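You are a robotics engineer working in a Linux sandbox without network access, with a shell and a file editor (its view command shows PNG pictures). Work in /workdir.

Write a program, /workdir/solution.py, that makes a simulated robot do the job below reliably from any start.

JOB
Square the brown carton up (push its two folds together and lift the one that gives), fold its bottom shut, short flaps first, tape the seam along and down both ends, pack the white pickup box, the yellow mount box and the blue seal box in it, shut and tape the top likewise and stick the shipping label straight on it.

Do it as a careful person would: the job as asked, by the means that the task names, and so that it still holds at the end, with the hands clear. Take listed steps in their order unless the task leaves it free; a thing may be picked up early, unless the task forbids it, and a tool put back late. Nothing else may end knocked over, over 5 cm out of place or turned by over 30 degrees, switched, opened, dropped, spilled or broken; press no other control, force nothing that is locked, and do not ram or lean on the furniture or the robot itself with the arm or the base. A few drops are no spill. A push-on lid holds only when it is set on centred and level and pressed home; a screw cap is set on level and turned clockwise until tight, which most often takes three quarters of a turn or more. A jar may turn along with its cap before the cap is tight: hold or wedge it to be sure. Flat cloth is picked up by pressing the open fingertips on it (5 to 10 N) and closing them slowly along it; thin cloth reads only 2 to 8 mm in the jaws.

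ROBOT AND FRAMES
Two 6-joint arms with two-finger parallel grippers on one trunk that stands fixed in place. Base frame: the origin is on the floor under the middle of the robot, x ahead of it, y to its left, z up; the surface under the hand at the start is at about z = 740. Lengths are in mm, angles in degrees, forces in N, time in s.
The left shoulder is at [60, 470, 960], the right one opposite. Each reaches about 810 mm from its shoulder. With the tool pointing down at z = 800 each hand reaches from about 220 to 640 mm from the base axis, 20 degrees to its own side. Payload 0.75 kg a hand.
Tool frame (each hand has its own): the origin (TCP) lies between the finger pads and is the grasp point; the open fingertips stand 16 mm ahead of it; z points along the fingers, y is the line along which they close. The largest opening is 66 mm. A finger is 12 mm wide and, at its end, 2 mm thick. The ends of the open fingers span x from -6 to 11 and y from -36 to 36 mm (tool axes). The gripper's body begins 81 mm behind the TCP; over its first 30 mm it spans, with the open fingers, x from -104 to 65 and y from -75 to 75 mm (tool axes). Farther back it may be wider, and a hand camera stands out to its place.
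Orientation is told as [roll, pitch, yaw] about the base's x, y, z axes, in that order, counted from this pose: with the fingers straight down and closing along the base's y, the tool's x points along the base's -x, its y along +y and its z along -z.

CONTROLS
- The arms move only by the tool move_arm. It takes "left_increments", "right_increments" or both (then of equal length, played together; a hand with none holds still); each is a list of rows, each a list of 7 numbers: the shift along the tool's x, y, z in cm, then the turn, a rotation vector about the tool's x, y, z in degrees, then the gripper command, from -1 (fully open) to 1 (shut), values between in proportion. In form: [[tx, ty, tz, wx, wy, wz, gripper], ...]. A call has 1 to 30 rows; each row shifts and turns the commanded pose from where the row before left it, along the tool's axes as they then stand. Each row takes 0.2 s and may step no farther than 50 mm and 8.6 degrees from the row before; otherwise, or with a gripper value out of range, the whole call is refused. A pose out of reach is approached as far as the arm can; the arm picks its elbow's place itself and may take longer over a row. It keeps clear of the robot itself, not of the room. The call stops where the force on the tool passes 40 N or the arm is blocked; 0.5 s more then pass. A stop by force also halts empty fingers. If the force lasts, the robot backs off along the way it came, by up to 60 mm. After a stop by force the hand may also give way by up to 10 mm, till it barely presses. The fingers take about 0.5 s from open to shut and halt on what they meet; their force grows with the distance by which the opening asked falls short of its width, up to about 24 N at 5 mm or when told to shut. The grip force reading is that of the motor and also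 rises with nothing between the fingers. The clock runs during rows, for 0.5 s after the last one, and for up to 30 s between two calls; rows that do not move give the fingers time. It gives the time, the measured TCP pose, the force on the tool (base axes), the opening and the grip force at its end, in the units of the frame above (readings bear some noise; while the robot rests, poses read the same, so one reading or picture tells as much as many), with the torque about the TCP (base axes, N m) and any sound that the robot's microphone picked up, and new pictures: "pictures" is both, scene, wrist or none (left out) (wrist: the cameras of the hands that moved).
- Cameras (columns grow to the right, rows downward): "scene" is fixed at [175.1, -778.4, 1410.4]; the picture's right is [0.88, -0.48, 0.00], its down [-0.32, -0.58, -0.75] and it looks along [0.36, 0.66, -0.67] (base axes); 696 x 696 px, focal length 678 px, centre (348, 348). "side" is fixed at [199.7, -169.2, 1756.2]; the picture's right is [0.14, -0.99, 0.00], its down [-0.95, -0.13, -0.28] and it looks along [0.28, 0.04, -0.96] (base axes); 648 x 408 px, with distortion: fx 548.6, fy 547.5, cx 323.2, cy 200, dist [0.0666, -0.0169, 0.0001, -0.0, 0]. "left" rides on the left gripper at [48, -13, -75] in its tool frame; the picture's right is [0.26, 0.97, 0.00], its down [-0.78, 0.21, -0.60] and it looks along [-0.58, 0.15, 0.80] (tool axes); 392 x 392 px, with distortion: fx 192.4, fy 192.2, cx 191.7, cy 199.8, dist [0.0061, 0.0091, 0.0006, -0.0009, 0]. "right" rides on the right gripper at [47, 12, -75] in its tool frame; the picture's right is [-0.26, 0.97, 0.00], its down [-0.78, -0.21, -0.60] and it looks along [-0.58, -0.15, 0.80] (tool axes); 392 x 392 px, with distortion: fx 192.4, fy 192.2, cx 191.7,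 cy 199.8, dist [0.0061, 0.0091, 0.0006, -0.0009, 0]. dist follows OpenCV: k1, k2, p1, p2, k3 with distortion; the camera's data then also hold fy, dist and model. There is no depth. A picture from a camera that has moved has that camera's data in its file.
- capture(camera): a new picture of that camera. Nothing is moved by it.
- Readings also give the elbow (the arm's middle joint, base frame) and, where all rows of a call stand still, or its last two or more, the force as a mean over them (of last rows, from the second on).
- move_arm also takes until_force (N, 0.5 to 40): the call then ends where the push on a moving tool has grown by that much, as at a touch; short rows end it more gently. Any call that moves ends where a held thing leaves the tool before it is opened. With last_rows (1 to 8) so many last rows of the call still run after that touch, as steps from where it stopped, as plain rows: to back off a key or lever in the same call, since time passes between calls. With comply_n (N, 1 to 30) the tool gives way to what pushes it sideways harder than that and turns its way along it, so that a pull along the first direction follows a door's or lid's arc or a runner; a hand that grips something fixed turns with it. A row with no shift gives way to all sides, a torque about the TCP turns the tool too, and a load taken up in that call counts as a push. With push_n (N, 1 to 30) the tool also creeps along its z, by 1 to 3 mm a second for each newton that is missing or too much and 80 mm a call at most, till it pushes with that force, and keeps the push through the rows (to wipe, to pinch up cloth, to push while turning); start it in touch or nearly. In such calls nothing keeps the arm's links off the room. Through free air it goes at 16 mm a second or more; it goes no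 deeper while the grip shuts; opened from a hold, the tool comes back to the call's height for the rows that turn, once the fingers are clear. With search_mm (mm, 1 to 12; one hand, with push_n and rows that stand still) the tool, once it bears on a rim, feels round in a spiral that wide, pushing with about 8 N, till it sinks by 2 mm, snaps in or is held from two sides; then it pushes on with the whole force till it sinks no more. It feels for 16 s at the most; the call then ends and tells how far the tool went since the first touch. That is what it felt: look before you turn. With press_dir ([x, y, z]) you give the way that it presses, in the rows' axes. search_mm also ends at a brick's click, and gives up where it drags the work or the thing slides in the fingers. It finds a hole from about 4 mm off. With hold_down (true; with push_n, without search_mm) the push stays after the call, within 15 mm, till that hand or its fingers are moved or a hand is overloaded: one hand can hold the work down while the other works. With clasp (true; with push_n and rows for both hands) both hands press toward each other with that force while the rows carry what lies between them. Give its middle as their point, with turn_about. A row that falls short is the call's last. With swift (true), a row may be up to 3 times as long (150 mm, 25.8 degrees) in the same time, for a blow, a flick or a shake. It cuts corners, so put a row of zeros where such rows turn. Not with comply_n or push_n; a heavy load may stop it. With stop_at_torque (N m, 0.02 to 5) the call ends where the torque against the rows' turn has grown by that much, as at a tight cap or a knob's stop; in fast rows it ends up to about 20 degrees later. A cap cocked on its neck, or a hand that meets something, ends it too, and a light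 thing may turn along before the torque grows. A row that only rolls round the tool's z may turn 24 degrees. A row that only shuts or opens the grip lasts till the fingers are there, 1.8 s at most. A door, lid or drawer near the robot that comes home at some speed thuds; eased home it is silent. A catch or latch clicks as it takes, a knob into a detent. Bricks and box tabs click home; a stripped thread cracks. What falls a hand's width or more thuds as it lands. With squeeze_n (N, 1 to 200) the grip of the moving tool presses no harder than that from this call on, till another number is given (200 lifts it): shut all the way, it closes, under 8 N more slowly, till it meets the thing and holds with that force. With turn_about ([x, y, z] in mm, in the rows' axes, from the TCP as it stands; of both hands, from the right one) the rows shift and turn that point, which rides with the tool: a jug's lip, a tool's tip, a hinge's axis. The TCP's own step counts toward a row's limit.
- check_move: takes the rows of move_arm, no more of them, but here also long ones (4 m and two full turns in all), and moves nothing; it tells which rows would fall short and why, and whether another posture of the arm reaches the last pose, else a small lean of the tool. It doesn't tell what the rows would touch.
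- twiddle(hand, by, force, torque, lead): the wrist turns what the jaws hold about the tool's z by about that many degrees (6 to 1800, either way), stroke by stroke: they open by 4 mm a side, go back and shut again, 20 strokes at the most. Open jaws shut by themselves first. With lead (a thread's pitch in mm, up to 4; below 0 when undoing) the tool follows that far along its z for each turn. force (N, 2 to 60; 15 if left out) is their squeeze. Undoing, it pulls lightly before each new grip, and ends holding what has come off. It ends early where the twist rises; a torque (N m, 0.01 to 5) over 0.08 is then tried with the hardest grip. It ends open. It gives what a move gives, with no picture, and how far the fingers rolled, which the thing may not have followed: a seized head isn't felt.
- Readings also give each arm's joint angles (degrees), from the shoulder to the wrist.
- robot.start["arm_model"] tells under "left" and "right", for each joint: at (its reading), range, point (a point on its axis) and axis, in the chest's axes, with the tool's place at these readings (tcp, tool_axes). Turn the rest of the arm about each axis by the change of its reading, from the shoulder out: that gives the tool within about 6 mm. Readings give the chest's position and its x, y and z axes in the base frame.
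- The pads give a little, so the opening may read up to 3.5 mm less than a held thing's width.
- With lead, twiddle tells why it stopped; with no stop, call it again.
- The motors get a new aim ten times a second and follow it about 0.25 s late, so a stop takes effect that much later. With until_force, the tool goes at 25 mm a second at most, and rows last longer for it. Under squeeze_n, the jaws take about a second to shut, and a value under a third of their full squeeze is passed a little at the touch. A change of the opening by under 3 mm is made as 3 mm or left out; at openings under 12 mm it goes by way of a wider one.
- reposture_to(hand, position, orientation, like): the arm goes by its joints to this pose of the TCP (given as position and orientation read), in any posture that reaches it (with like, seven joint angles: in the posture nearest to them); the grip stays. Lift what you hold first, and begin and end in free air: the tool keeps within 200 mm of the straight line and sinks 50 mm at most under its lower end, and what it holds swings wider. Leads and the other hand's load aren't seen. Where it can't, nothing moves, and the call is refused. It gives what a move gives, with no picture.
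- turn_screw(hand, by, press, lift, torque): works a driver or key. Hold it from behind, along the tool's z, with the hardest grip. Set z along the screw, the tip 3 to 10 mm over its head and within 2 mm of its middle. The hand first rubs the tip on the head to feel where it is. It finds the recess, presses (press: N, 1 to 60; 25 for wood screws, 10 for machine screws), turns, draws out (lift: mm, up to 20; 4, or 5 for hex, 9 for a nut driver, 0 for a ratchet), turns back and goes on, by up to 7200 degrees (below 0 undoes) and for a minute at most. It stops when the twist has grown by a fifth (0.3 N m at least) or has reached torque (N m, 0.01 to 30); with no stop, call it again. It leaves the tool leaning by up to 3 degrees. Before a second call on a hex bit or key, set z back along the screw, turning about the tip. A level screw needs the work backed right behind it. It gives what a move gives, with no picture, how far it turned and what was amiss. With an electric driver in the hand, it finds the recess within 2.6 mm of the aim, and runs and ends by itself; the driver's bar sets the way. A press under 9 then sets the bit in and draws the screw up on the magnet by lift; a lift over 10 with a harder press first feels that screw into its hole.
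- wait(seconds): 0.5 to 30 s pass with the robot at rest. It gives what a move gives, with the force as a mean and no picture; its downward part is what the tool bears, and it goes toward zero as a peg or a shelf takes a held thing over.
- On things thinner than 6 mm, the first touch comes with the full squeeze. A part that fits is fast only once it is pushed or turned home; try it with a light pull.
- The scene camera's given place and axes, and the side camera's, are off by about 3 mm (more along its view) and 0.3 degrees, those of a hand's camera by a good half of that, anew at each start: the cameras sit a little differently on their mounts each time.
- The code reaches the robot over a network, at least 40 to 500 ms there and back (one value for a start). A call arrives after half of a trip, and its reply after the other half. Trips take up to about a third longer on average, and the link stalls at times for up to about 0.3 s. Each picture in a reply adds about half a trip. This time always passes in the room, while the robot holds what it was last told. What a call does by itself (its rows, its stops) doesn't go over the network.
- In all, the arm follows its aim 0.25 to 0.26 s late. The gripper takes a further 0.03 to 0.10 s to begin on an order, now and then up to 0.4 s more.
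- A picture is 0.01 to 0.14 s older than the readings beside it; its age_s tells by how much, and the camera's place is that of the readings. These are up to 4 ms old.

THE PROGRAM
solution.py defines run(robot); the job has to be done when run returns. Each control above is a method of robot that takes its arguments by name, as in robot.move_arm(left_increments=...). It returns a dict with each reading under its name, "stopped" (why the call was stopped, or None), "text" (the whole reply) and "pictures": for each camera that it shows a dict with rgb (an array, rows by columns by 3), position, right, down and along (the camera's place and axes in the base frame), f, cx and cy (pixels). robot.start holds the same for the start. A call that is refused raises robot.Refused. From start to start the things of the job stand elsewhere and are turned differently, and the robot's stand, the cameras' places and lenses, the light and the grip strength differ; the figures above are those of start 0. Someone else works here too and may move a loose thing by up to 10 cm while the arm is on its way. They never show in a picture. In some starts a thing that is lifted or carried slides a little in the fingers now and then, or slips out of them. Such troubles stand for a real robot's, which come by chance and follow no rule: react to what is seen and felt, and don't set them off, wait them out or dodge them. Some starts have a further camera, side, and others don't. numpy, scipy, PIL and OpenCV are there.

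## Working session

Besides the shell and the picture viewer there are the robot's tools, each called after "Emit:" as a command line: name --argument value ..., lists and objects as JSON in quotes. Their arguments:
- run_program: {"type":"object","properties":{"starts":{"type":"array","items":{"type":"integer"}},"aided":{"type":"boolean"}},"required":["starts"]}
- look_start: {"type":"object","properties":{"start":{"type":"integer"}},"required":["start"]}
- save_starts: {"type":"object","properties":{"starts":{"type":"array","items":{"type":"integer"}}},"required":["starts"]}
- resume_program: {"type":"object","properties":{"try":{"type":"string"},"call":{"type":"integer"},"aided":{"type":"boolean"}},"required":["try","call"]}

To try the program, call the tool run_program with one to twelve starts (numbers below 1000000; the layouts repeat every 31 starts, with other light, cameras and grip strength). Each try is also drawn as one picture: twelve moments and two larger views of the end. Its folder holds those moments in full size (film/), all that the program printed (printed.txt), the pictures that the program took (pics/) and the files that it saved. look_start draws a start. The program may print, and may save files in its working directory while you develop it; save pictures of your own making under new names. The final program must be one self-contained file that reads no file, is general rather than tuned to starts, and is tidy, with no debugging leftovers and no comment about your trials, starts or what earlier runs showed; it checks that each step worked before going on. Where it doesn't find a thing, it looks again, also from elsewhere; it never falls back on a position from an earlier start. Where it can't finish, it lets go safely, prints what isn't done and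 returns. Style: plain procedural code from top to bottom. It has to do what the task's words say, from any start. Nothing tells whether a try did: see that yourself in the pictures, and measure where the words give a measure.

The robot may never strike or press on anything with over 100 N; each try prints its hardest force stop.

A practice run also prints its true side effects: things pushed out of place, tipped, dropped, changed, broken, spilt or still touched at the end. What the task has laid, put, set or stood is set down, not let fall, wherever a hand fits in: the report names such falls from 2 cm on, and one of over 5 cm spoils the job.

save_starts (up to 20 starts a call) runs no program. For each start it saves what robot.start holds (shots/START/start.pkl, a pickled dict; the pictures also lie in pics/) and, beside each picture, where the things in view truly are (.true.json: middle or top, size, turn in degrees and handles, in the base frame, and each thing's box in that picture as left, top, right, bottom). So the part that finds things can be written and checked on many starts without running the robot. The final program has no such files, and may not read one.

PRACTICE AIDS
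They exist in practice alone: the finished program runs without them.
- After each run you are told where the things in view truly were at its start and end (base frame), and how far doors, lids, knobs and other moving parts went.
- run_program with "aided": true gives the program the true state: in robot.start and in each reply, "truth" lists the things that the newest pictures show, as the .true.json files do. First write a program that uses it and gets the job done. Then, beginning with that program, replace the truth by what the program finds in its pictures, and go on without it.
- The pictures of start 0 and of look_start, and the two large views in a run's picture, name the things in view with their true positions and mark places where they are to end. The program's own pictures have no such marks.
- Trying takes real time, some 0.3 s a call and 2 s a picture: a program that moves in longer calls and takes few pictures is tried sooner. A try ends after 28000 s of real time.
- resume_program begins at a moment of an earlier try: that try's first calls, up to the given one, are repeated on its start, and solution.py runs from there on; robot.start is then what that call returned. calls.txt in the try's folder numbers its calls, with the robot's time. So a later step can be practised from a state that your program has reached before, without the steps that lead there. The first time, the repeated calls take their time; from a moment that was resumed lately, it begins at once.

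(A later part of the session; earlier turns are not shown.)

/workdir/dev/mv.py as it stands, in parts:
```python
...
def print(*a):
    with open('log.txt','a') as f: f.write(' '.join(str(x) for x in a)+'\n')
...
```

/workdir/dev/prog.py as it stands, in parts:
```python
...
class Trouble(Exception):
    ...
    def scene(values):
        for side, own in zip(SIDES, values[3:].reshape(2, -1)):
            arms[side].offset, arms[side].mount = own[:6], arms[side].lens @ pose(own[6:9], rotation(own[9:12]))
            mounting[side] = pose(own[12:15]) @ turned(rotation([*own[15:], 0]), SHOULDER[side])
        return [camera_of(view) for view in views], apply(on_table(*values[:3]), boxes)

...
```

Emit:
run_program --starts '[10,3,0,7,21,24,12,16]' --aided true

```text
start 10: the program ran to its end; ended at 1612 s after 924 calls; force stops 0; side effects: none; picture: runs/082_start10/film.png
truly, at the start (base frame, mm): white pickup box middle [309.0, -508.0, 757.0], turned -71.0 degrees; brown carton inside top [344.0, -109.0, 818.0], turned -87.0 degrees; yellow mount box middle [366.0, 218.0, 760.0], turned 34.0 degrees; blue seal box middle [341.0, 96.0, 755.0], turned -35.0 degrees; shipping label middle [568.0, -398.0, 815.0], turned -95.0 degrees; brown carton left bottom flap middle [302.0, -76.0, 748.0], turned to 0.0 degrees (shut 90.0, open 0.0); brown carton left wall middle [387.0, -72.0, 748.0], turned to 2.0 degrees (shut 90.0, open 0.0); brown carton front bottom flap middle [300.0, -111.0, 742.0], turned to 0.0 degrees (shut 90.0, open 0.0); brown carton left top flap middle [471.0, -67.0, 748.0], turned to 0.0 degrees (shut 90.0, open 0.0); brown carton front top flap middle [477.0, -102.0, 742.0], turned to 0.0 degrees (shut 90.0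, open 0.0); brown carton back wall middle [396.0, -256.0, 751.0], turned to 178.0 degrees (shut 90.0, open 0.0); brown carton back bottom flap middle [307.0, -261.0, 751.0], turned to 0.0 degrees (shut 90.0, open 0.0); brown carton back top flap middle [484.0, -252.0, 751.0], turned to 0.0 degrees (shut 90.0, open 0.0); label feeder middle [594.0, -400.0, 777.0], turned -95.0 degrees; red tape gun middle [549.0, 230.0, 769.0], turned -78.0 degrees
truly, at the end (base frame, mm): brown carton middle [460.0, -2.0, 792.0], turned -93.0 degrees; white pickup box middle [348.0, -33.0, 764.0], turned 85.0 degrees; yellow mount box middle [414.0, -48.0, 767.0], turned 88.0 degrees; blue seal box middle [387.0, 60.0, 762.0], turned -93.0 degrees; shipping label middle [384.0, 3.0, 846.0], turned -3.0 degrees
truly, parts that move: brown carton left bottom flap turns from 90 (shut) to 0 (open) degrees: 0 at the start, -0.1 to 100.8 on the way, 89.7 at the end; brown carton left wall turns from 90 (shut) to 0 (open) degrees: 2 at the start, 2 to 135 on the way, 88.1 at the end; brown carton front bottom flap turns from 90 (shut) to 0 (open) degrees: 0 at the start, -3.5 to 90.3 on the way, 90 at the end; brown carton left top flap turns from 90 (shut) to 0 (open) degrees: 0 at the start, -0.4 to 99.8 on the way, 90 at the end; brown carton front top flap turns from 90 (shut) to 0 (open) degrees: 0 at the start, -39.2 to 90.3 on the way, 90.3 at the end; brown carton back wall turns from 90 (shut) to 0 (open) degrees: 178 at the start, 45 to 178 on the way, 91.9 at the end; brown carton back bottom flap turns from 90 (shut) to 0 (open) degrees: 0 at the start, 0 to 90.3 on the way, 90 at the end; brown carton back top flap turns from 90 (shut) to 0 (open) degrees: 0 at the start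, -34.6 to 90.3 on the way, 90.3 at the end

start 3: the program ran to its end; ended at 773 s after 423 calls; force stops 0; side effects: none; picture: runs/082_start3/film.png
truly, at the start (base frame, mm): white pickup box middle [340.0, -482.0, 757.0], turned 82.0 degrees; brown carton inside top [356.0, -34.0, 818.0], turned -97.0 degrees; yellow mount box middle [386.0, 313.0, 760.0], turned -56.0 degrees; blue seal box middle [302.0, 142.0, 755.0], turned 148.0 degrees; shipping label middle [460.0, -442.0, 815.0], turned -90.0 degrees; brown carton left bottom flap middle [320.0, 6.0, 748.0], turned to 0.0 degrees (shut 90.0, open 0.0); brown carton left wall middle [404.0, -4.0, 748.0], turned to 2.0 degrees (shut 90.0, open 0.0); brown carton front bottom flap middle [312.0, -28.0, 742.0], turned to 0.0 degrees (shut 90.0, open 0.0); brown carton left top flap middle [489.0, -15.0, 748.0], turned to 0.0 degrees (shut 90.0, open 0.0); brown carton back wall middle [382.0, -188.0, 751.0], turned to 178.0 degrees (shut 90.0, open 0.0); brown carton right wall middle [377.0, -223.0, 744.0], turned to 2.0 degrees (shut 90.0, open 0.0); brown carton back bottom flap middle [293.0, -177.0, 751.0], turned to 0.0 degrees (shut 90.0, open 0.0); brown carton front top flap middle [488.0, -50.0, 742.0], turned to 0.0 degrees (shut 90.0, open 0.0); brown carton right bottom flap middle [293.0, -213.0, 744.0], turned to -0.0 degrees (shut 90.0, open 0.0); brown carton back top flap middle [470.0, -199.0, 751.0], turned to 0.0 degrees (shut 90.0, open 0.0); brown carton right top flap middle [462.0, -233.0, 744.0], turned to -0.0 degrees (shut 90.0, open 0.0)
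truly, at the end (base frame, mm): brown carton middle [315.0, 56.0, 866.0], turned -134.0 degrees; white pickup box middle [340.0, -482.0, 757.0], turned 82.0 degrees; brown carton inside top [370.0, 3.0, 911.0], turned -134.0 degrees; yellow mount box middle [379.0, 360.0, 760.0], turned -12.0 degrees; blue seal box middle [294.0, 442.0, 755.0], turned 149.0 degrees; shipping label middle [460.0, -442.0, 815.0], turned -90.0 degrees; brown carton right bottom flap middle [318.0, -53.0, 913.0], turned to 90.0 degrees (shut 90.0, open 0.0); brown carton back bottom flap middle [394.0, -28.0, 917.0], turned to 90.3 degrees (shut 90.0, open 0.0); brown carton front bottom flap middle [342.0, 30.0, 917.0], turned to 90.3 degrees (shut 90.0, open 0.0); brown carton right wall middle [291.0, -80.0, 866.0], turned to 87.5 degrees (shut 90.0, open 0.0); brown carton back wall middle [421.0, -54.0, 866.0], turned to 92.5 degrees (shut 90.0, open 0.0); red tape gun middle [534.0, 300.0, 769.0], turned -55.0 degrees; brown carton left bottom flap middle [418.0, 55.0, 913.0], turned to 90.0 degrees (shut 90.0, open 0.0); brown carton left wall middle [446.0, 82.0, 866.0], turned to 87.5 degrees (shut 90.0, open 0.0); brown carton right top flap middle [290.0, -80.0, 782.0], turned to -0.0 degrees (shut 90.0, open 0.0); brown carton back top flap middle [421.0, -54.0, 778.0], turned to 1.6 degrees (shut 90.0, open 0.0)
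truly, parts that move: brown carton left bottom flap turns from 90 (shut) to 0 (open) degrees: 0 at the start, 0 to 104.3 on the way, 90 at the end; brown carton left wall turns from 90 (shut) to 0 (open) degrees: 2 at the start, 2 to 135 on the way, 87.5 at the end; brown carton front bottom flap turns from 90 (shut) to 0 (open) degrees: 0 at the start, -4 to 90.3 on the way, 90.3 at the end; brown carton left top flap turns from 90 (shut) to 0 (open) degrees: 0 at the start, 0 to 0 on the way, 0 at the end; brown carton back wall turns from 90 (shut) to 0 (open) degrees: 178 at the start, 45 to 178 on the way, 92.5 at the end; brown carton right wall turns from 90 (shut) to 0 (open) degrees: 2 at the start, 2 to 135 on the way, 87.5 at the end; brown carton back bottom flap turns from 90 (shut) to 0 (open) degrees: 0 at the start, 0 to 90.3 on the way, 90.3 at the end; brown carton front top flap turns from 90 (shut) to 0 (open) degrees: 0 at the start, -0.2 to 11.1 on the way, 10 at the end

start 0: the program ran to its end; ended at 1949 s after 929 calls; force stops 0; side effects: none; picture: runs/082_start0/film.png
truly, at the start (base frame, mm): brown carton middle [502.0, -70.0, 742.0], turned -75.0 degrees; white pickup box middle [441.0, -453.0, 757.0], turned 178.0 degrees; brown carton inside top [458.0, -81.0, 818.0], turned -75.0 degrees; yellow mount box middle [413.0, 248.0, 760.0], turned -18.0 degrees; blue seal box middle [373.0, 132.0, 755.0], turned -160.0 degrees; shipping label middle [555.0, -451.0, 815.0], turned -97.0 degrees; brown carton left bottom flap middle [410.0, -58.0, 748.0], turned to 0.0 degrees (shut 90.0, open 0.0); brown carton left wall middle [493.0, -36.0, 748.0], turned to 2.0 degrees (shut 90.0, open 0.0); brown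 carton front bottom flap middle [416.0, -93.0, 742.0], turned to 0.0 degrees (shut 90.0, open 0.0); brown carton back bottom flap middle [453.0, -238.0, 751.0], turned to 0.0 degrees (shut 90.0, open 0.0); brown carton right bottom flap middle [466.0, -271.0, 744.0], turned to -0.0 degrees (shut 90.0, open 0.0); brown carton left top flap middle [575.0, -15.0, 748.0], turned to 0.0 degrees (shut 90.0, open 0.0); brown carton front top flap middle [587.0, -48.0, 742.0], turned to 0.0 degrees (shut 90.0, open 0.0); brown carton back wall middle [539.0, -215.0, 751.0], turned to 178.0 degrees (shut 90.0, open 0.0); red tape gun middle [615.0, 232.0, 769.0], turned -83.0 degrees; brown carton right wall middle [548.0, -249.0, 744.0], turned to 2.0 degrees (shut 90.0, open 0.0)
truly, at the end (base frame, mm): brown carton middle [493.0, 23.0, 792.0], turned -92.0 degrees; white pickup box middle [381.0, -18.0, 764.0], turned -92.0 degrees; brown carton inside top [416.0, 25.0, 748.0], turned -92.0 degrees; yellow mount box middle [445.0, -30.0, 767.0], turned 88.0 degrees; blue seal box middle [416.0, 81.0, 762.0], turned -92.0 degrees; shipping label middle [418.0, 21.0, 845.0], turned -2.0 degrees
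truly, parts that move: brown carton left bottom flap turns from 90 (shut) to 0 (open) degrees: 0 at the start, -0.1 to 104.8 on the way, 89.7 at the end; brown carton left wall turns from 90 (shut) to 0 (open) degrees: 2 at the start, 2 to 135 on the way, 87.4 at the end; brown carton front bottom flap turns from 90 (shut) to 0 (open) degrees: 0 at the start, -4.3 to 90.4 on the way, 90 at the end; brown carton back bottom flap turns from 90 (shut) to 0 (open) degrees: 0 at the start, -0.1 to 90.3 on the way, 90 at the end; brown carton right bottom flap turns from 90 (shut) to 0 (open) degrees: -0 at the start, -0.5 to 100.8 on the way, 89.9 at the end; brown carton left top flap turns from 90 (shut) to 0 (open) degrees: 0 at the start, 0 to 101.9 on the way, 90 at the end; brown carton front top flap turns from 90 (shut) to 0 (open) degrees: 0 at the start, -38.8 to 90.3 on the way, 90.3 at the end; brown carton back wall turns from 90 (shut) to 0 (open) degrees: 178 at the start, 45 to 178 on the way, 92.6 at the end

start 7: the program ran to its end; ended at 1367 s after 689 calls; force stops 0; side effects: none; picture: runs/082_start7/film.png
truly, at the start (base frame, mm): white pickup box middle [398.0, -383.0, 757.0], turned 113.0 degrees; brown carton inside top [415.0, 75.0, 818.0], turned -90.0 degrees; yellow mount box middle [371.0, 434.0, 760.0], turned 31.0 degrees; blue seal box middle [345.0, 225.0, 755.0], turned -74.0 degrees; shipping label middle [490.0, -300.0, 815.0], turned -90.0 degrees; brown carton back bottom flap middle [371.0, -75.0, 751.0], turned to 0.0 degrees (shut 90.0, open 0.0); brown carton right bottom flap middle [375.0, -110.0, 744.0], turned to -0.0 degrees (shut 90.0, open 0.0); brown carton back wall middle [460.0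, -75.0, 751.0], turned to 178.0 degrees (shut 90.0, open 0.0); brown carton right wall middle [460.0, -110.0, 744.0], turned to 2.0 degrees (shut 90.0, open 0.0); brown carton left bottom flap middle [375.0, 110.0, 748.0], turned to 0.0 degrees (shut 90.0, open 0.0); brown carton left wall middle [460.0, 110.0, 748.0], turned to 2.0 degrees (shut 90.0, open 0.0); brown carton front bottom flap middle [371.0, 75.0, 742.0], turned to 0.0 degrees (shut 90.0, open 0.0); brown carton back top flap middle [549.0, -75.0, 751.0], turned to 0.0 degrees (shut 90.0, open 0.0); brown carton right top flap middle [545.0, -110.0, 744.0], turned to -0.0 degrees (shut 90.0, open 0.0); brown carton left top flap middle [545.0, 110.0, 748.0], turned to 0.0 degrees (shut 90.0, open 0.0); red tape gun middle [524.0, 381.0, 769.0], turned -80.0 degrees
truly, at the end (base frame, mm): brown carton middle [436.0, -48.0, 792.0], turned -135.0 degrees; white pickup box middle [326.0, -4.0, 764.0], turned -135.0 degrees; yellow mount box middle [369.0, -57.0, 767.0], turned -135.0 degrees; blue seal box middle [418.0, 40.0, 762.0], turned -44.0 degrees; shipping label middle [490.0, -300.0, 815.0], turned -90.0 degrees; brown carton front top flap middle [420.0, -33.0, 875.0], turned to 34.4 degrees (shut 90.0, open 0.0); brown carton right top flap middle [326.0, -48.0, 845.0], turned to 82.0 degrees (shut 90.0, open 0.0); brown carton back top flap middle [316.0, 61.0, 880.0], turned to -12.4 degrees (shut 90.0, open 0.0); brown carton right wall middle [300.0, -76.0, 792.0], turned to 87.6 degrees (shut 90.0, open 0.0); brown carton left top flap middle [432.0, 55.0, 840.0], turned to 88.2 degrees (shut 90.0, open 0.0); brown carton back wall middle [322.0, 56.0, 792.0], turned to 92.4 degrees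 (shut 90.0, open 0.0); brown carton front bottom flap middle [408.0, -21.0, 742.0], turned to 90.0 degrees (shut 90.0, open 0.0); brown carton back bottom flap middle [349.0, 29.0, 742.0], turned to 90.0 degrees (shut 90.0, open 0.0); brown carton left wall middle [457.0, 83.0, 792.0], turned to 87.6 degrees (shut 90.0, open 0.0); label feeder middle [516.0, -300.0, 777.0], turned -90.0 degrees; brown carton left bottom flap middle [432.0, 55.0, 745.0], turned to 89.7 degrees (shut 90.0, open 0.0)
truly, parts that move: brown carton back bottom flap turns from 90 (shut) to 0 (open) degrees: 0 at the start, 0 to 90.3 on the way, 90 at the end; brown carton right bottom flap turns from 90 (shut) to 0 (open) degrees: -0 at the start, -0.2 to 102.8 on the way, 89.7 at the end; brown carton back wall turns from 90 (shut) to 0 (open) degrees: 178 at the start, 45 to 178 on the way, 92.4 at the end; brown carton right wall turns from 90 (shut) to 0 (open) degrees: 2 at the start, 2 to 135 on the way, 87.6 at the end; brown carton left bottom flap turns from 90 (shut) to 0 (open) degrees: 0 at the start, -0.1 to 101.3 on the way, 89.7 at the end; brown carton left wall turns from 90 (shut) to 0 (open) degrees: 2 at the start, 2 to 135 on the way, 87.6 at the end; brown carton front bottom flap turns from 90 (shut) to 0 (open) degrees: 0 at the start, -3.5 to 90.3 on the way, 90 at the end; brown carton back top flap turns from 90 (shut) to 0 (open) degrees: 0 at the start, -30.9 to 3.4 on the way, -12.4 at the end

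start 21: the program ran to its end; ended at 1296 s after 720 calls; force stops 0; side effects: none; picture: runs/082_start21/film.png
truly, at the start (base frame, mm): brown carton middle [449.0, -217.0, 742.0], turned -179.0 degrees; white pickup box middle [295.0, -518.0, 757.0], turned -58.0 degrees; brown carton inside top [448.0, -173.0, 818.0], turned -179.0 degrees; yellow mount box middle [284.0, 25.0, 760.0], turned 2.0 degrees; blue seal box middle [277.0, 211.0, 755.0], turned 98.0 degrees; shipping label middle [390.0, -450.0, 815.0], turned -90.0 degrees; brown carton back bottom flap middle [297.0, -132.0, 751.0], turned to 0.0 degrees (shut 90.0, open 0.0); brown carton right bottom flap middle [262.0, -137.0, 744.0], turned to -0.0 degrees (shut 90.0, open 0.0); brown carton back wall middle [299.0, -221.0, 751.0], turned to 178.0 degrees (shut 90.0, open 0.0); brown carton front bottom flap middle [447.0, -129.0, 742.0], turned to 0.0 degrees (shut 90.0, open 0.0); brown carton back top flap middle [301.0, -310.0, 751.0], turned to 0.0 degrees (shut 90.0, open 0.0); label feeder middle [416.0, -450.0, 777.0], turned -90.0 degrees; brown carton left bottom flap middle [482.0, -132.0, 748.0], turned to 0.0 degrees (shut 90.0, open 0.0); red tape gun middle [424.0, 231.0, 769.0], turned -80.0 degrees; brown carton front top flap middle [451.0, -306.0, 742.0], turned to 0.0 degrees (shut 90.0, open 0.0); brown carton left wall middle [484.0, -217.0, 748.0], turned to 2.0 degrees (shut 90.0, open 0.0)
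truly, at the end (base frame, mm): brown carton middle [442.0, 1.0, 792.0], turned -93.0 degrees; white pickup box middle [292.0, -519.0, 757.0], turned -59.0 degrees; brown carton inside top [365.0, 5.0, 748.0], turned -93.0 degrees; yellow mount box middle [251.0, 338.0, 760.0], turned -85.0 degrees; blue seal box middle [277.0, 211.0, 755.0], turned 98.0 degrees; shipping label middle [390.0, -450.0, 815.0], turned -90.0 degrees; label feeder middle [416.0, -450.0, 777.0], turned -90.0 degrees; brown carton right wall middle [359.0, -108.0, 792.0], turned to 88.9 degrees (shut 90.0, open 0.0); brown carton right top flap middle [360.0, -108.0, 877.0], turned to -0.5 degrees (shut 90.0, open 0.0); brown carton left top flap middle [370.0, 116.0, 877.0], turned to -0.3 degrees (shut 90.0, open 0.0)
truly, parts that move: brown carton back bottom flap turns from 90 (shut) to 0 (open) degrees: 0 at the start, -0.7 to 90.3 on the way, 90.2 at the end; brown carton right bottom flap turns from 90 (shut) to 0 (open) degrees: -0 at the start, -0.6 to 104.7 on the way, 89.9 at the end; brown carton back wall turns from 90 (shut) to 0 (open) degrees: 178 at the start, 45 to 178 on the way, 91.1 at the end; brown carton front bottom flap turns from 90 (shut) to 0 (open) degrees: 0 at the start, -4.2 to 90.3 on the way, 90.2 at the end; brown carton back top flap turns from 90 (shut) to 0 (open) degrees: 0 at the start, -32.7 to 4 on the way, -13.4 at the end; brown carton left bottom flap turns from 90 (shut) to 0 (open) degrees: 0 at the start, -1.3 to 105.3 on the way, 89.9 at the end; brown carton front top flap turns from 90 (shut) to 0 (open) degrees: 0 at the start, -40.6 to 11.4 on the way, -17.7 at the end; brown carton left wall turns from 90 (shut) to 0 (open) degrees: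 2 at the start, 2 to 135 on the way, 88.9 at the end

start 24: the program ran to its end; ended at 1727 s after 915 calls; force stops 0; side effects: none; picture: runs/082_start24/film.png
truly, at the start (base frame, mm): white pickup box middle [292.0, -427.0, 757.0], turned -131.0 degrees; brown carton inside top [234.0, -105.0, 818.0], turned -84.0 degrees; yellow mount box middle [286.0, 255.0, 760.0], turned 59.0 degrees; blue seal box middle [253.0, 100.0, 755.0], turned -148.0 degrees; shipping label middle [494.0, -435.0, 815.0], turned -95.0 degrees; brown carton left top flap middle [359.0, -56.0, 748.0], turned to 0.0 degrees (shut 90.0, open 0.0); brown carton left wall middle [275.0, -65.0, 748.0], turned to 2.0 degrees (shut 90.0, open 0.0); label feeder middle [520.0, -437.0, 777.0], turned -95.0 degrees; brown carton front top flap middle [367.0, -90.0, 742.0], turned to 0.0 degrees (shut 90.0, open 0.0); brown carton right wall middle [299.0, -284.0, 744.0], turned to 2.0 degrees (shut 90.0, open 0.0); brown carton right top flap middle [383.0, -275.0, 744.0], turned to -0.0 degrees (shut 90.0, open 0.0); brown carton back wall middle [295.0, -249.0, 751.0], turned to 178.0 degrees (shut 90.0, open 0.0); red tape gun middle [454.0, 227.0, 769.0], turned -86.0 degrees; brown carton back top flap middle [383.0, -239.0, 751.0], turned to 0.0 degrees (shut 90.0, open 0.0); brown carton left bottom flap middle [190.0, -74.0, 748.0], turned to 0.0 degrees (shut 90.0, open 0.0); brown carton right bottom flap middle [214.0, -293.0, 744.0], turned to -0.0 degrees (shut 90.0, open 0.0)
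truly, at the end (base frame, mm): brown carton middle [461.0, -111.0, 792.0], turned -92.0 degrees; white pickup box middle [349.0, -145.0, 764.0], turned -91.0 degrees; brown carton inside top [385.0, -108.0, 748.0], turned -92.0 degrees; yellow mount box middle [419.0, -165.0, 767.0], turned 87.0 degrees; blue seal box middle [387.0, -53.0, 762.0], turned 89.0 degrees; shipping label middle [383.0, -109.0, 845.0], turned -2.0 degrees; brown carton right top flap middle [380.0, -185.0, 839.0], turned to 90.0 degrees (shut 90.0, open 0.0); label feeder middle [520.0, -437.0, 777.0], turned -95.0 degrees; brown carton right wall middle [380.0, -223.0, 792.0], turned to 87.4 degrees (shut 90.0, open 0.0)
truly, parts that move: brown carton left top flap turns from 90 (shut) to 0 (open) degrees: 0 at the start, -0.6 to 99.7 on the way, 90 at the end; brown carton left wall turns from 90 (shut) to 0 (open) degrees: 2 at the start, 2 to 135 on the way, 87.4 at the end; brown carton front top flap turns from 90 (shut) to 0 (open) degrees: 0 at the start, -38.2 to 90.3 on the way, 90.2 at the end; brown carton right wall turns from 90 (shut) to 0 (open) degrees: 2 at the start, 2 to 135 on the way, 87.4 at the end; brown carton right top flap turns from 90 (shut) to 0 (open) degrees: -0 at the start, -0.4 to 100.5 on the way, 90 at the end; brown carton back wall turns from 90 (shut) to 0 (open) degrees: 178 at the start, 45 to 178 on the way, 92.6 at the end; brown carton back top flap turns from 90 (shut) to 0 (open) degrees: 0 at the start, -33.8 to 90.3 on the way, 90.3 at the end; brown carton left bottom flap turns from 90 (shut) to 0 (open) degrees: 0 at the start, -0.5 to 101.5 on the way, 89.7 at the end

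start 12: the program ran to its end; ended at 181 s after 98 calls; force stops 0; side effects: none; picture: runs/082_start12/film.png
truly, at the start (base frame, mm): brown carton middle [417.0, 6.0, 742.0], turned -112.0 degrees; white pickup box middle [289.0, -322.0, 757.0], turned -85.0 degrees; brown carton inside top [375.0, 22.0, 818.0], turned -112.0 degrees; yellow mount box middle [343.0, 438.0, 760.0], turned 130.0 degrees; blue seal box middle [317.0, 235.0, 755.0], turned -102.0 degrees; shipping label middle [571.0, -317.0, 815.0], turned -68.0 degrees; brown carton left bottom flap middle [351.0, 70.0, 748.0], turned to 0.0 degrees (shut 90.0, open 0.0); brown carton left wall middle [430.0, 38.0, 748.0], turned to 2.0 degrees (shut 90.0, open 0.0); brown carton front bottom flap middle [334.0, 39.0, 742.0], turned to 0.0 degrees (shut 90.0, open 0.0); red tape gun middle [497.0, 347.0, 769.0], turned -84.0 degrees; brown carton back bottom flap middle [278.0, -101.0, 751.0], turned to 0.0 degrees (shut 90.0, open 0.0); brown carton left top flap middle [509.0, 7.0, 748.0], turned to 0.0 degrees (shut 90.0, open 0.0); brown carton back wall middle [361.0, -134.0, 751.0], turned to 178.0 degrees (shut 90.0, open 0.0); brown carton front top flap middle [499.0, -27.0, 742.0], turned to 0.0 degrees (shut 90.0, open 0.0); brown carton back top flap middle [443.0, -167.0, 751.0], turned to 0.0 degrees (shut 90.0, open 0.0); leaflet middle [773.0, 8.0, 873.0], turned -97.0 degrees
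truly, at the end (base frame, mm): white pickup box middle [289.0, -322.0, 757.0], turned -85.0 degrees; brown carton inside top [375.0, 22.0, 818.0], turned -112.0 degrees; yellow mount box middle [343.0, 438.0, 760.0], turned 130.0 degrees; blue seal box middle [317.0, 235.0, 755.0], turned -102.0 degrees; shipping label middle [571.0, -317.0, 815.0], turned -68.0 degrees; red tape gun middle [483.0, 376.0, 769.0], turned -70.0 degrees; brown carton left bottom flap middle [351.0, 70.0, 748.0], turned to 0.0 degrees (shut 90.0, open 0.0); brown carton left wall middle [430.0, 38.0, 748.0], turned to 2.0 degrees (shut 90.0, open 0.0); brown carton left top flap middle [509.0, 7.0, 748.0], turned to 0.0 degrees (shut 90.0, open 0.0); brown carton front bottom flap middle [334.0, 39.0, 742.0], turned to 0.0 degrees (shut 90.0, open 0.0); brown carton front top flap middle [499.0, -27.0, 742.0], turned to 0.0 degrees (shut 90.0, open 0.0)
truly, parts that move: brown carton left bottom flap turns from 90 (shut) to 0 (open) degrees: 0 at the start, 0 to 0 on the way, 0 at the end; brown carton left wall turns from 90 (shut) to 0 (open) degrees: 2 at the start, 2 to 2 on the way, 2 at the end; brown carton front bottom flap turns from 90 (shut) to 0 (open) degrees: 0 at the start, 0 to 0 on the way, 0 at the end; brown carton back bottom flap turns from 90 (shut) to 0 (open) degrees: 0 at the start, 0 to 0 on the way, 0 at the end; brown carton left top flap turns from 90 (shut) to 0 (open) degrees: 0 at the start, 0 to 0 on the way, 0 at the end; brown carton back wall turns from 90 (shut) to 0 (open) degrees: 178 at the start, 178 to 178 on the way, 178 at the end; brown carton front top flap turns from 90 (shut) to 0 (open) degrees: 0 at the start, 0 to 0 on the way, 0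 at the end; brown carton back top flap turns from 90 (shut) to 0 (open) degrees: 0 at the start, 0 to 0 on the way, 0 at the end

start 16: the program ran to its end; ended at 2106 s after 982 calls; force stops 0; side effects: pack label is still touched; pack carton back top is still touched; picture: runs/082_start16/film.png
truly, at the start (base frame, mm): white pickup box middle [391.0, -503.0, 757.0], turned -72.0 degrees; brown carton inside top [441.0, -83.0, 818.0], turned -78.0 degrees; yellow mount box middle [398.0, 240.0, 760.0], turned -95.0 degrees; blue seal box middle [364.0, 99.0, 755.0], turned -164.0 degrees; shipping label middle [599.0, -444.0, 815.0], turned -75.0 degrees; brown carton left bottom flap middle [394.0, -57.0, 748.0], turned to 0.0 degrees (shut 90.0, open 0.0); brown carton front bottom flap middle [398.0, -92.0, 742.0], turned to 0.0 degrees (shut 90.0, open 0.0); brown carton left wall middle [477.0, -39.0, 748.0], turned to 2.0 degrees (shut 90.0, open 0.0); brown carton back bottom flap middle [430.0, -239.0, 751.0], turned to 0.0 degrees (shut 90.0, open 0.0); brown carton left top flap middle [560.0, -21.0, 748.0], turned to 0.0 degrees (shut 90.0, open 0.0); brown carton front top flap middle [571.0, -54.0, 742.0], turned to 0.0 degrees (shut 90.0, open 0.0); red tape gun middle [556.0, 228.0, 769.0], turned -85.0 degrees; brown carton back wall middle [517.0, -220.0, 751.0], turned to 178.0 degrees (shut 90.0, open 0.0); brown carton back top flap middle [603.0, -201.0, 751.0], turned to 0.0 degrees (shut 90.0, open 0.0); label feeder middle [624.0, -437.0, 777.0], turned -75.0 degrees
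truly, at the end (base frame, mm): brown carton middle [455.0, -1.0, 792.0], turned -93.0 degrees; white pickup box middle [343.0, -38.0, 764.0], turned -92.0 degrees; yellow mount box middle [413.0, -48.0, 767.0], turned 92.0 degrees; blue seal box middle [382.0, 60.0, 762.0], turned 87.0 degrees; shipping label middle [377.0, 4.0, 854.0], turned -2.0 degrees; brown carton right top flap middle [373.0, -74.0, 839.0], turned to 90.0 degrees (shut 90.0, open 0.0); brown carton left top flap middle [383.0, 73.0, 839.0], turned to 90.0 degrees (shut 90.0, open 0.0); brown carton front top flap middle [417.0, 1.0, 843.0], turned to 90.3 degrees (shut 90.0, open 0.0); brown carton back top flap middle [339.0, -2.0, 843.0], turned to 90.3 degrees (shut 90.0, open 0.0); brown carton right wall middle [372.0, -112.0, 792.0], turned to 87.4 degrees (shut 90.0, open 0.0); brown carton left wall middle [384.0, 111.0, 792.0], turned to 87.4 degrees (shut 90.0, open 0.0); brown carton back wall middle [301.0, 0.0, 792.0], turned to 92.6 degrees (shut 90.0, open 0.0); brown carton left bottom flap middle [383.0, 73.0, 745.0], turned to 89.7 degrees (shut 90.0, open 0.0); brown carton front bottom flap middle [417.0, 1.0, 742.0], turned to 90.0 degrees (shut 90.0, open 0.0); brown carton back bottom flap middle [339.0, -2.0, 742.0], turned to 90.0 degrees (shut 90.0, open 0.0); red tape gun middle [573.0, 292.0, 769.0], turned -71.0 degrees
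truly, parts that move: brown carton left bottom flap turns from 90 (shut) to 0 (open) degrees: 0 at the start, -0.7 to 101.6 on the way, 89.7 at the end; brown carton front bottom flap turns from 90 (shut) to 0 (open) degrees: 0 at the start, -4 to 90.3 on the way, 90 at the end; brown carton left wall turns from 90 (shut) to 0 (open) degrees: 2 at the start, 2 to 135 on the way, 87.4 at the end; brown carton back bottom flap turns from 90 (shut) to 0 (open) degrees: 0 at the start, 0 to 90.3 on the way, 90 at the end; brown carton left top flap turns from 90 (shut) to 0 (open) degrees: 0 at the start, -0.4 to 100.2 on the way, 90 at the end; brown carton front top flap turns from 90 (shut) to 0 (open) degrees: 0 at the start, -38 to 90.3 on the way, 90.3 at the end; brown carton back wall turns from 90 (shut) to 0 (open) degrees: 178 at the start, 45 to 178 on the way, 92.6 at the end; brown carton back top flap turns from 90 (shut) to 0 (open) degrees: 0 at the start, -33.8 to 90.3 on the way, 90.3 at the end
```

```bash
cd /workdir; W=260 dev/l 082 'ERROR|STOP|SAY|end,|refused' 6
```

```text
== 082_start0
690 1463 STOP stopped in row 1 (left hand): the held thing left the tool; the commanded pose is now the measured o
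836 1783 STOP stopped in row 4 (right hand): the held thing left the tool; the commanded pose is now the measured 
929 1949 end, real 2438 s, cpu 33
== 082_start10
924 1612 end, real 2042 s, cpu 32
== 082_start12
97 181 STOP stopped in row 4 (left hand): the held thing left the tool; the commanded pose is now the measured o
97 181 ERROR [('run', 6), ('steps', 79), ('make_room', 1880), ('clear', 1163), ('put', 1127), ('travel', 505), ('move', 357)] Trouble('stopped in row 4 (left hand): the held thing left the tool; the commanded pose is now the measured one')
98 181 end, real 199 s, cpu 8
== 082_start16
931 2009 STOP stopped in row 7 (left hand): the held thing left the tool; the commanded pose is now the measured o
981 2106 ERROR [('run', 6), ('steps', 79), ('stick_label', 1835), ('jaws', 421), ('move', 357)] Trouble('right hand out of reach, approached as far as the arm can')
982 2106 end, real 2495 s, cpu 33
== 082_start21
469 813 STOP stopped in row 1 (right hand): the held thing left the tool; the commanded pose is now the measured 
719 1296 STOP stopped in row 6 (right hand): the held thing left the tool; the commanded pose is now the measured 
719 1296 ERROR [('run', 6), ('steps', 79), ('pack_boxes', 1790), ('pack', 1765), ('pick', 1104), ('move', 357)] Trouble('stopped in row 6 (right hand): the held thing left the tool; the commanded pose is now the measured one')
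720 1296 end, real 1489 s, cpu 27
== 082_start24
876 1661 STOP stopped in row 7 (left hand): the held thing left the tool; the commanded pose is now the measured o
915 1727 end, real 2214 s, cpu 32
== 082_start3
422 772 STOP stopped in row 25 (left hand): the held thing left the tool; the commanded pose is now the measured 
422 772 ERROR [('run', 6), ('steps', 79), ('shut_and_tape', 1696), ('put', 1127), ('travel', 505), ('move', 357)] Trouble('stopped in row 25 (left hand): the held thing left the tool; the commanded pose is now the measured one')
423 772 end, real 974 s, cpu 17
== 082_start7
302 590 STOP stopped in row 1 (right hand): the held thing left the tool; the commanded pose is now the measured 
679 1340 STOP stopped in row 2 (right hand): the held thing left the tool; the commanded pose is now the measured 
688 1366 ERROR [('run', 6), ('steps', 79), ('shut_and_tape', 1692), ('shut_long_flaps', 1568), ('turn_to', 1474), ('swing', 1466), ('measure_carton', 1210), ('<lambda>', 1208), ('carton_views', 1176), ('look_at', 888), ('view_from', 711), ('travel', 505), ('mo
689 1366 end, real 1586 s, cpu 24
```

```bash
cd /workdir; W=600 dev/l 082_start7 'ERROR' 1; W=150 dev/l 082_start7 . 8; W=150 dev/l 082_start21 '>>|STOP|heard|box' 40 | tail -32; W=150 dev/l 082_start16 . 14
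```

```text
== 082_start7
688 1366 ERROR [('run', 6), ('steps', 79), ('shut_and_tape', 1692), ('shut_long_flaps', 1568), ('turn_to', 1474), ('swing', 1466), ('measure_carton', 1210), ('<lambda>', 1208), ('carton_views', 1176), ('look_at', 888), ('view_from', 711), ('travel', 505), ('move', 357)] Trouble('right hand out of reach, approached as far as the arm can')
== 082_start7
667 1311 brown carton [386 2 -95 93 -13 36] 0.93 435 true [383 1 -95] z792 sk88 bB90 fB90 lB90 bT-12 fT35 lT88 rT82
668 1311 scene brown carton true  sk87 
668 1311 >> shut_long_flaps
668 1311 >> swing
679 1340 STOP stopped in row 2 (right hand): the held thing left the tool; the commanded pose is now the measured 
688 1366 ERROR [('run', 6), ('steps', 79), ('shut_and_tape', 1692), ('shut_long_flaps', 1568), ('turn_to', 1474), ('swing', 1466), ('measure_carton', 
689 1366 scene error true [379 4 -135] z792 sk88 bB90 fB90 lB90 bT-12 fT34 lT88 rT82
689 1366 end, real 1586 s, cpu 24
119 192 >> search yellow box
155 258 yellow box [277 -46 3] 0.62 0.68 153 err [10 1 -0]
158 261 yellow box [277 -47 3] 0.67 0.97 58 err [10 0 0]
164 268 yellow box [276 -47 3] 0.71 0.96 54 err [9 -0 -0]
169 276 >> put left
188 311 >> drag
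216 348 >> drag
246 399 >> drag
276 449 >> drag
307 500 >> drag
334 547 >> push_folds_together
374 618 >> overbend
406 688 >> stand_up
435 741 >> fold_short_flaps
455 782 >> start_back_flap
469 813 STOP stopped in row 1 (right hand): the held thing left the tool; the commanded pose is now the measured 
487 838 >> shut_long_flaps
516 895 >> pick tape gun left
530 918 >> run_tape
566 983 heard snap
567 984 >> put left
585 1015 >> tip_over
585 1015 >> swing
635 1124 >> stand_up
663 1178 >> swing
685 1228 >> spread_long_flaps
707 1272 >> pack white box
707 1272 >> pick white box right
711 1278 white box [303 -516 -59] 0.86 1.00 74 err [8 2 -1]
715 1287 white box [303 -518 -58] 0.81 0.93 55 err [8 -0 -0]
719 1296 STOP stopped in row 6 (right hand): the held thing left the tool; the commanded pose is now the measured 
719 1296 ERROR [('run', 6), ('steps', 79), ('pack_boxes', 1790), ('pack', 1765), ('pick', 1104), ('move', 357)] Trouble('stopped in row 6 (right hand)
== 082_start16
918 1976 brown carton [383 -1 -135 93] 0.80 327 true [380 -4 -136] z792 sk87 bB90 fB90 lB90 bT90 fT90 lT90 rT90
919 1976 scene brown carton true  sk87 
919 1976 >> stick_label
919 1976 >> swing
931 2009 STOP stopped in row 7 (left hand): the held thing left the tool; the commanded pose is now the measured o
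944 2038 brown carton [382 7 -92 91] 0.78 380 true [379 2 -93] z792 sk87 bB90 fB90 lB90 bT90 fT90 lT90 rT90
945 2038 scene brown carton true  sk87 
948 2044 label feeder [605 -438 15] 0.80 0.97 138 err [6 6 0]
949 2046 label way 30 0 3
957 2065 peeled
958 2065 scene peeled true [379 2 -93] z792 sk87 rT90
981 2106 ERROR [('run', 6), ('steps', 79), ('stick_label', 1835), ('jaws', 421), ('move', 357)] Trouble('right hand out of reach, approached as far as
982 2106 scene error true [378 -1 -93] z792 sk87 bB90 fB90 lB90 bT90 fT90 lT90 rT90
982 2106 end, real 2495 s, cpu 33
```

```bash
cd /workdir; W=120 dev/l 082_start3 . 12; W=150 dev/l 082_start12 . 8; for s in 0 10 24 16 7; do echo $s $(grep -E '>>' runs/082_start$s/log.txt | awk '{printf "%s:%s ", $1, substr($4,1,7)}'); done
```

```text
== 082_start3
415 756 roller [127 0 -10] [128 -0 -8] [0 1 -5] snap
416 757 roller [127 0 -30] [127 -0 -29] [0 1 -6] 
417 759 roller [127 0 -60] [126 -2 -59] [0 2 -6] 
418 762 roller [127 0 -60] [128 -3 -58] [0 5 -8] 
419 763 roller [162 0 -60] [160 6 -65] [1 0 -4] 
420 765 roller [187 0 45] [185 1 38] [2 -0 2] 
421 766 >> put left
422 772 STOP stopped in row 25 (left hand): the held thing left the tool; the commanded pose is now the measured 
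422 772 heard thud
422 772 ERROR [('run', 6), ('steps', 79), ('shut_and_tape', 1696), ('put', 1127), ('travel', 505), ('move', 357)] Troubl
423 772 scene error true [368 1 -134] z866 sk88 bB90 fB90 lB90 rB90 bT2
423 772 end, real 974 s, cpu 17
== 082_start12
83 154 >> pick tape gun left
87 164 tape gun [502 347 -84] 0.70 0.94 143 err [5 -0 -0]
92 171 tape gun [502 346 -84] 0.52 0.85 121 err [5 -1 -0]
96 179 >> put left
97 181 STOP stopped in row 4 (left hand): the held thing left the tool; the commanded pose is now the measured o
97 181 ERROR [('run', 6), ('steps', 79), ('make_room', 1880), ('clear', 1163), ('put', 1127), ('travel', 505), ('move', 357)] Trouble('stopped in row 
98 181 scene error true [389 -64 -112] z747 sk2 
98 181 end, real 199 s, cpu 8
0 0:find_th 83:make_ro 83:pick 100:put 110:pick 123:put 131:pick 144:put 162:drag 189:drag 217:push_fo 257:overben 288:stand_u 316:fold_sh 336:start_b 366:shut_lo 392:pick 406:run_tap 443:put 463:tip_ove 463:swing 515:stand_u 544:spread_ 566:pack 566:pick 589:pack 591:pick 619:pack 619:pick 657:fold_sh 676:start_b 707:shut_lo 707:swing 757:pick 771:run_tap 807:put 826:stick_l 826:swing 902:put_gun 904:pick 918:put
10 0:find_th 82:make_ro 82:pick 98:put 105:pick 117:put 123:pick 138:put 155:drag 180:drag 208:push_fo 247:overben 278:stand_u 307:fold_sh 327:start_b 356:shut_lo 384:pick 399:run_tap 436:put 454:tip_ove 454:swing 505:stand_u 533:spread_ 555:pack 555:pick 581:pack 583:pick 608:pack 608:pick 658:fold_sh 678:start_b 707:shut_lo 707:swing 755:pick 770:run_tap 805:put 824:stick_l 824:swing 899:put_gun 901:pick 913:put
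24 0:find_th 85:make_ro 85:pick 98:put 106:pick 118:put 125:pick 140:put 157:drag 192:push_fo 231:overben 261:stand_u 288:fold_sh 308:start_b 337:shut_lo 366:pick 379:run_tap 415:put 434:tip_ove 434:swing 483:stand_u 511:spread_ 533:pack 533:pick 555:pack 557:pick 582:pack 582:pick 617:fold_sh 636:start_b 666:shut_lo 666:swing 717:pick 730:run_tap 767:put 787:stick_l 787:swing 864:put_gun 864:swing 890:pick 904:put
16 0:find_th 83:make_ro 83:pick 97:put 105:pick 119:put 125:pick 140:put 157:drag 184:drag 213:drag 241:drag 269:drag 296:push_fo 336:overben 368:stand_u 396:fold_sh 416:start_b 445:shut_lo 472:pick 486:run_tap 524:put 543:tip_ove 543:swing 594:stand_u 621:spread_ 642:pack 642:pick 670:pack 672:pick 699:pack 699:pick 749:fold_sh 770:start_b 799:shut_lo 799:swing 848:pick 863:run_tap 900:put 919:stick_l 919:swing
7 0:find_th 84:make_ro 84:pick 98:put 106:pick 119:put 139:drag 169:push_fo 207:overben 239:stand_u 268:fold_sh 289:start_b 319:shut_lo 347:pick 362:run_tap 399:put 418:tip_ove 418:swing 469:stand_u 499:spread_ 521:pack 521:pick 548:pack 550:pick 580:pack 580:pick 618:fold_sh 638:start_b 668:shut_lo 668:swing
```

```bash
cd /workdir; python3 - <<'E'
import glob
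from PIL import Image
fs=[sorted(glob.glob(f'runs/082_start{s}/s*{t}*.jpg'))[-1] for s,t in((10,'peeled'),(10,'laid'),(10,'end'),(0,'end'),(24,'end'),(16,'error'))]
w=Image.new('RGB',(1500,1000))
for i,f in enumerate(fs): w.paste(Image.open(f).crop((230,150,696,616) if i else (230,230,696,696)).resize((500,500),Image.LANCZOS),(500*(i%3),500*(i//3)))
w.save('/tmp/a.png')
E
```

```text
(no output)
```

View /tmp/a.png

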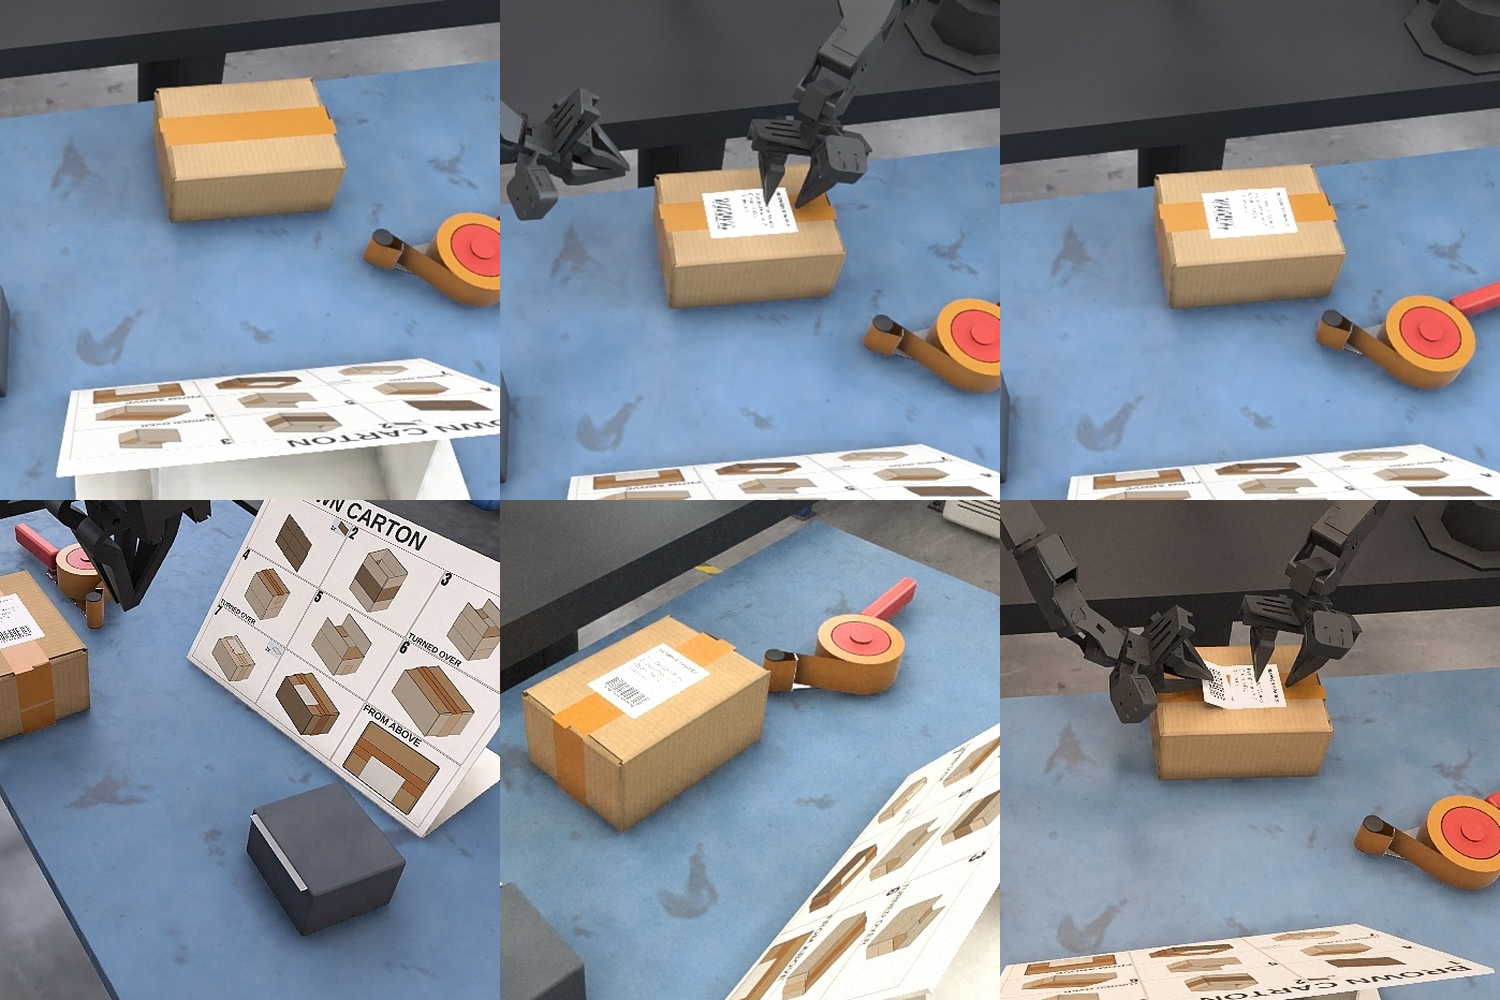

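```bash
cd /workdir; python3 - <<'E'
import glob,cv2,numpy as np
f=sorted(glob.glob('runs/082_start0/pics/*scene.png'))[-1]; im=cv2.imread(f)
src=np.float32([[478,105],[730,215],[627,463],[404,296]]); 
print(im.shape,f)
a=cv2.resize(im[250:470,480:696],None,fx=4.5,fy=4.5,interpolation=cv2.INTER_CUBIC); cv2.imwrite('/tmp/a.png',a)
E
```

```text
(696, 696, 3) runs/082_start0/pics/979_scene.png
```

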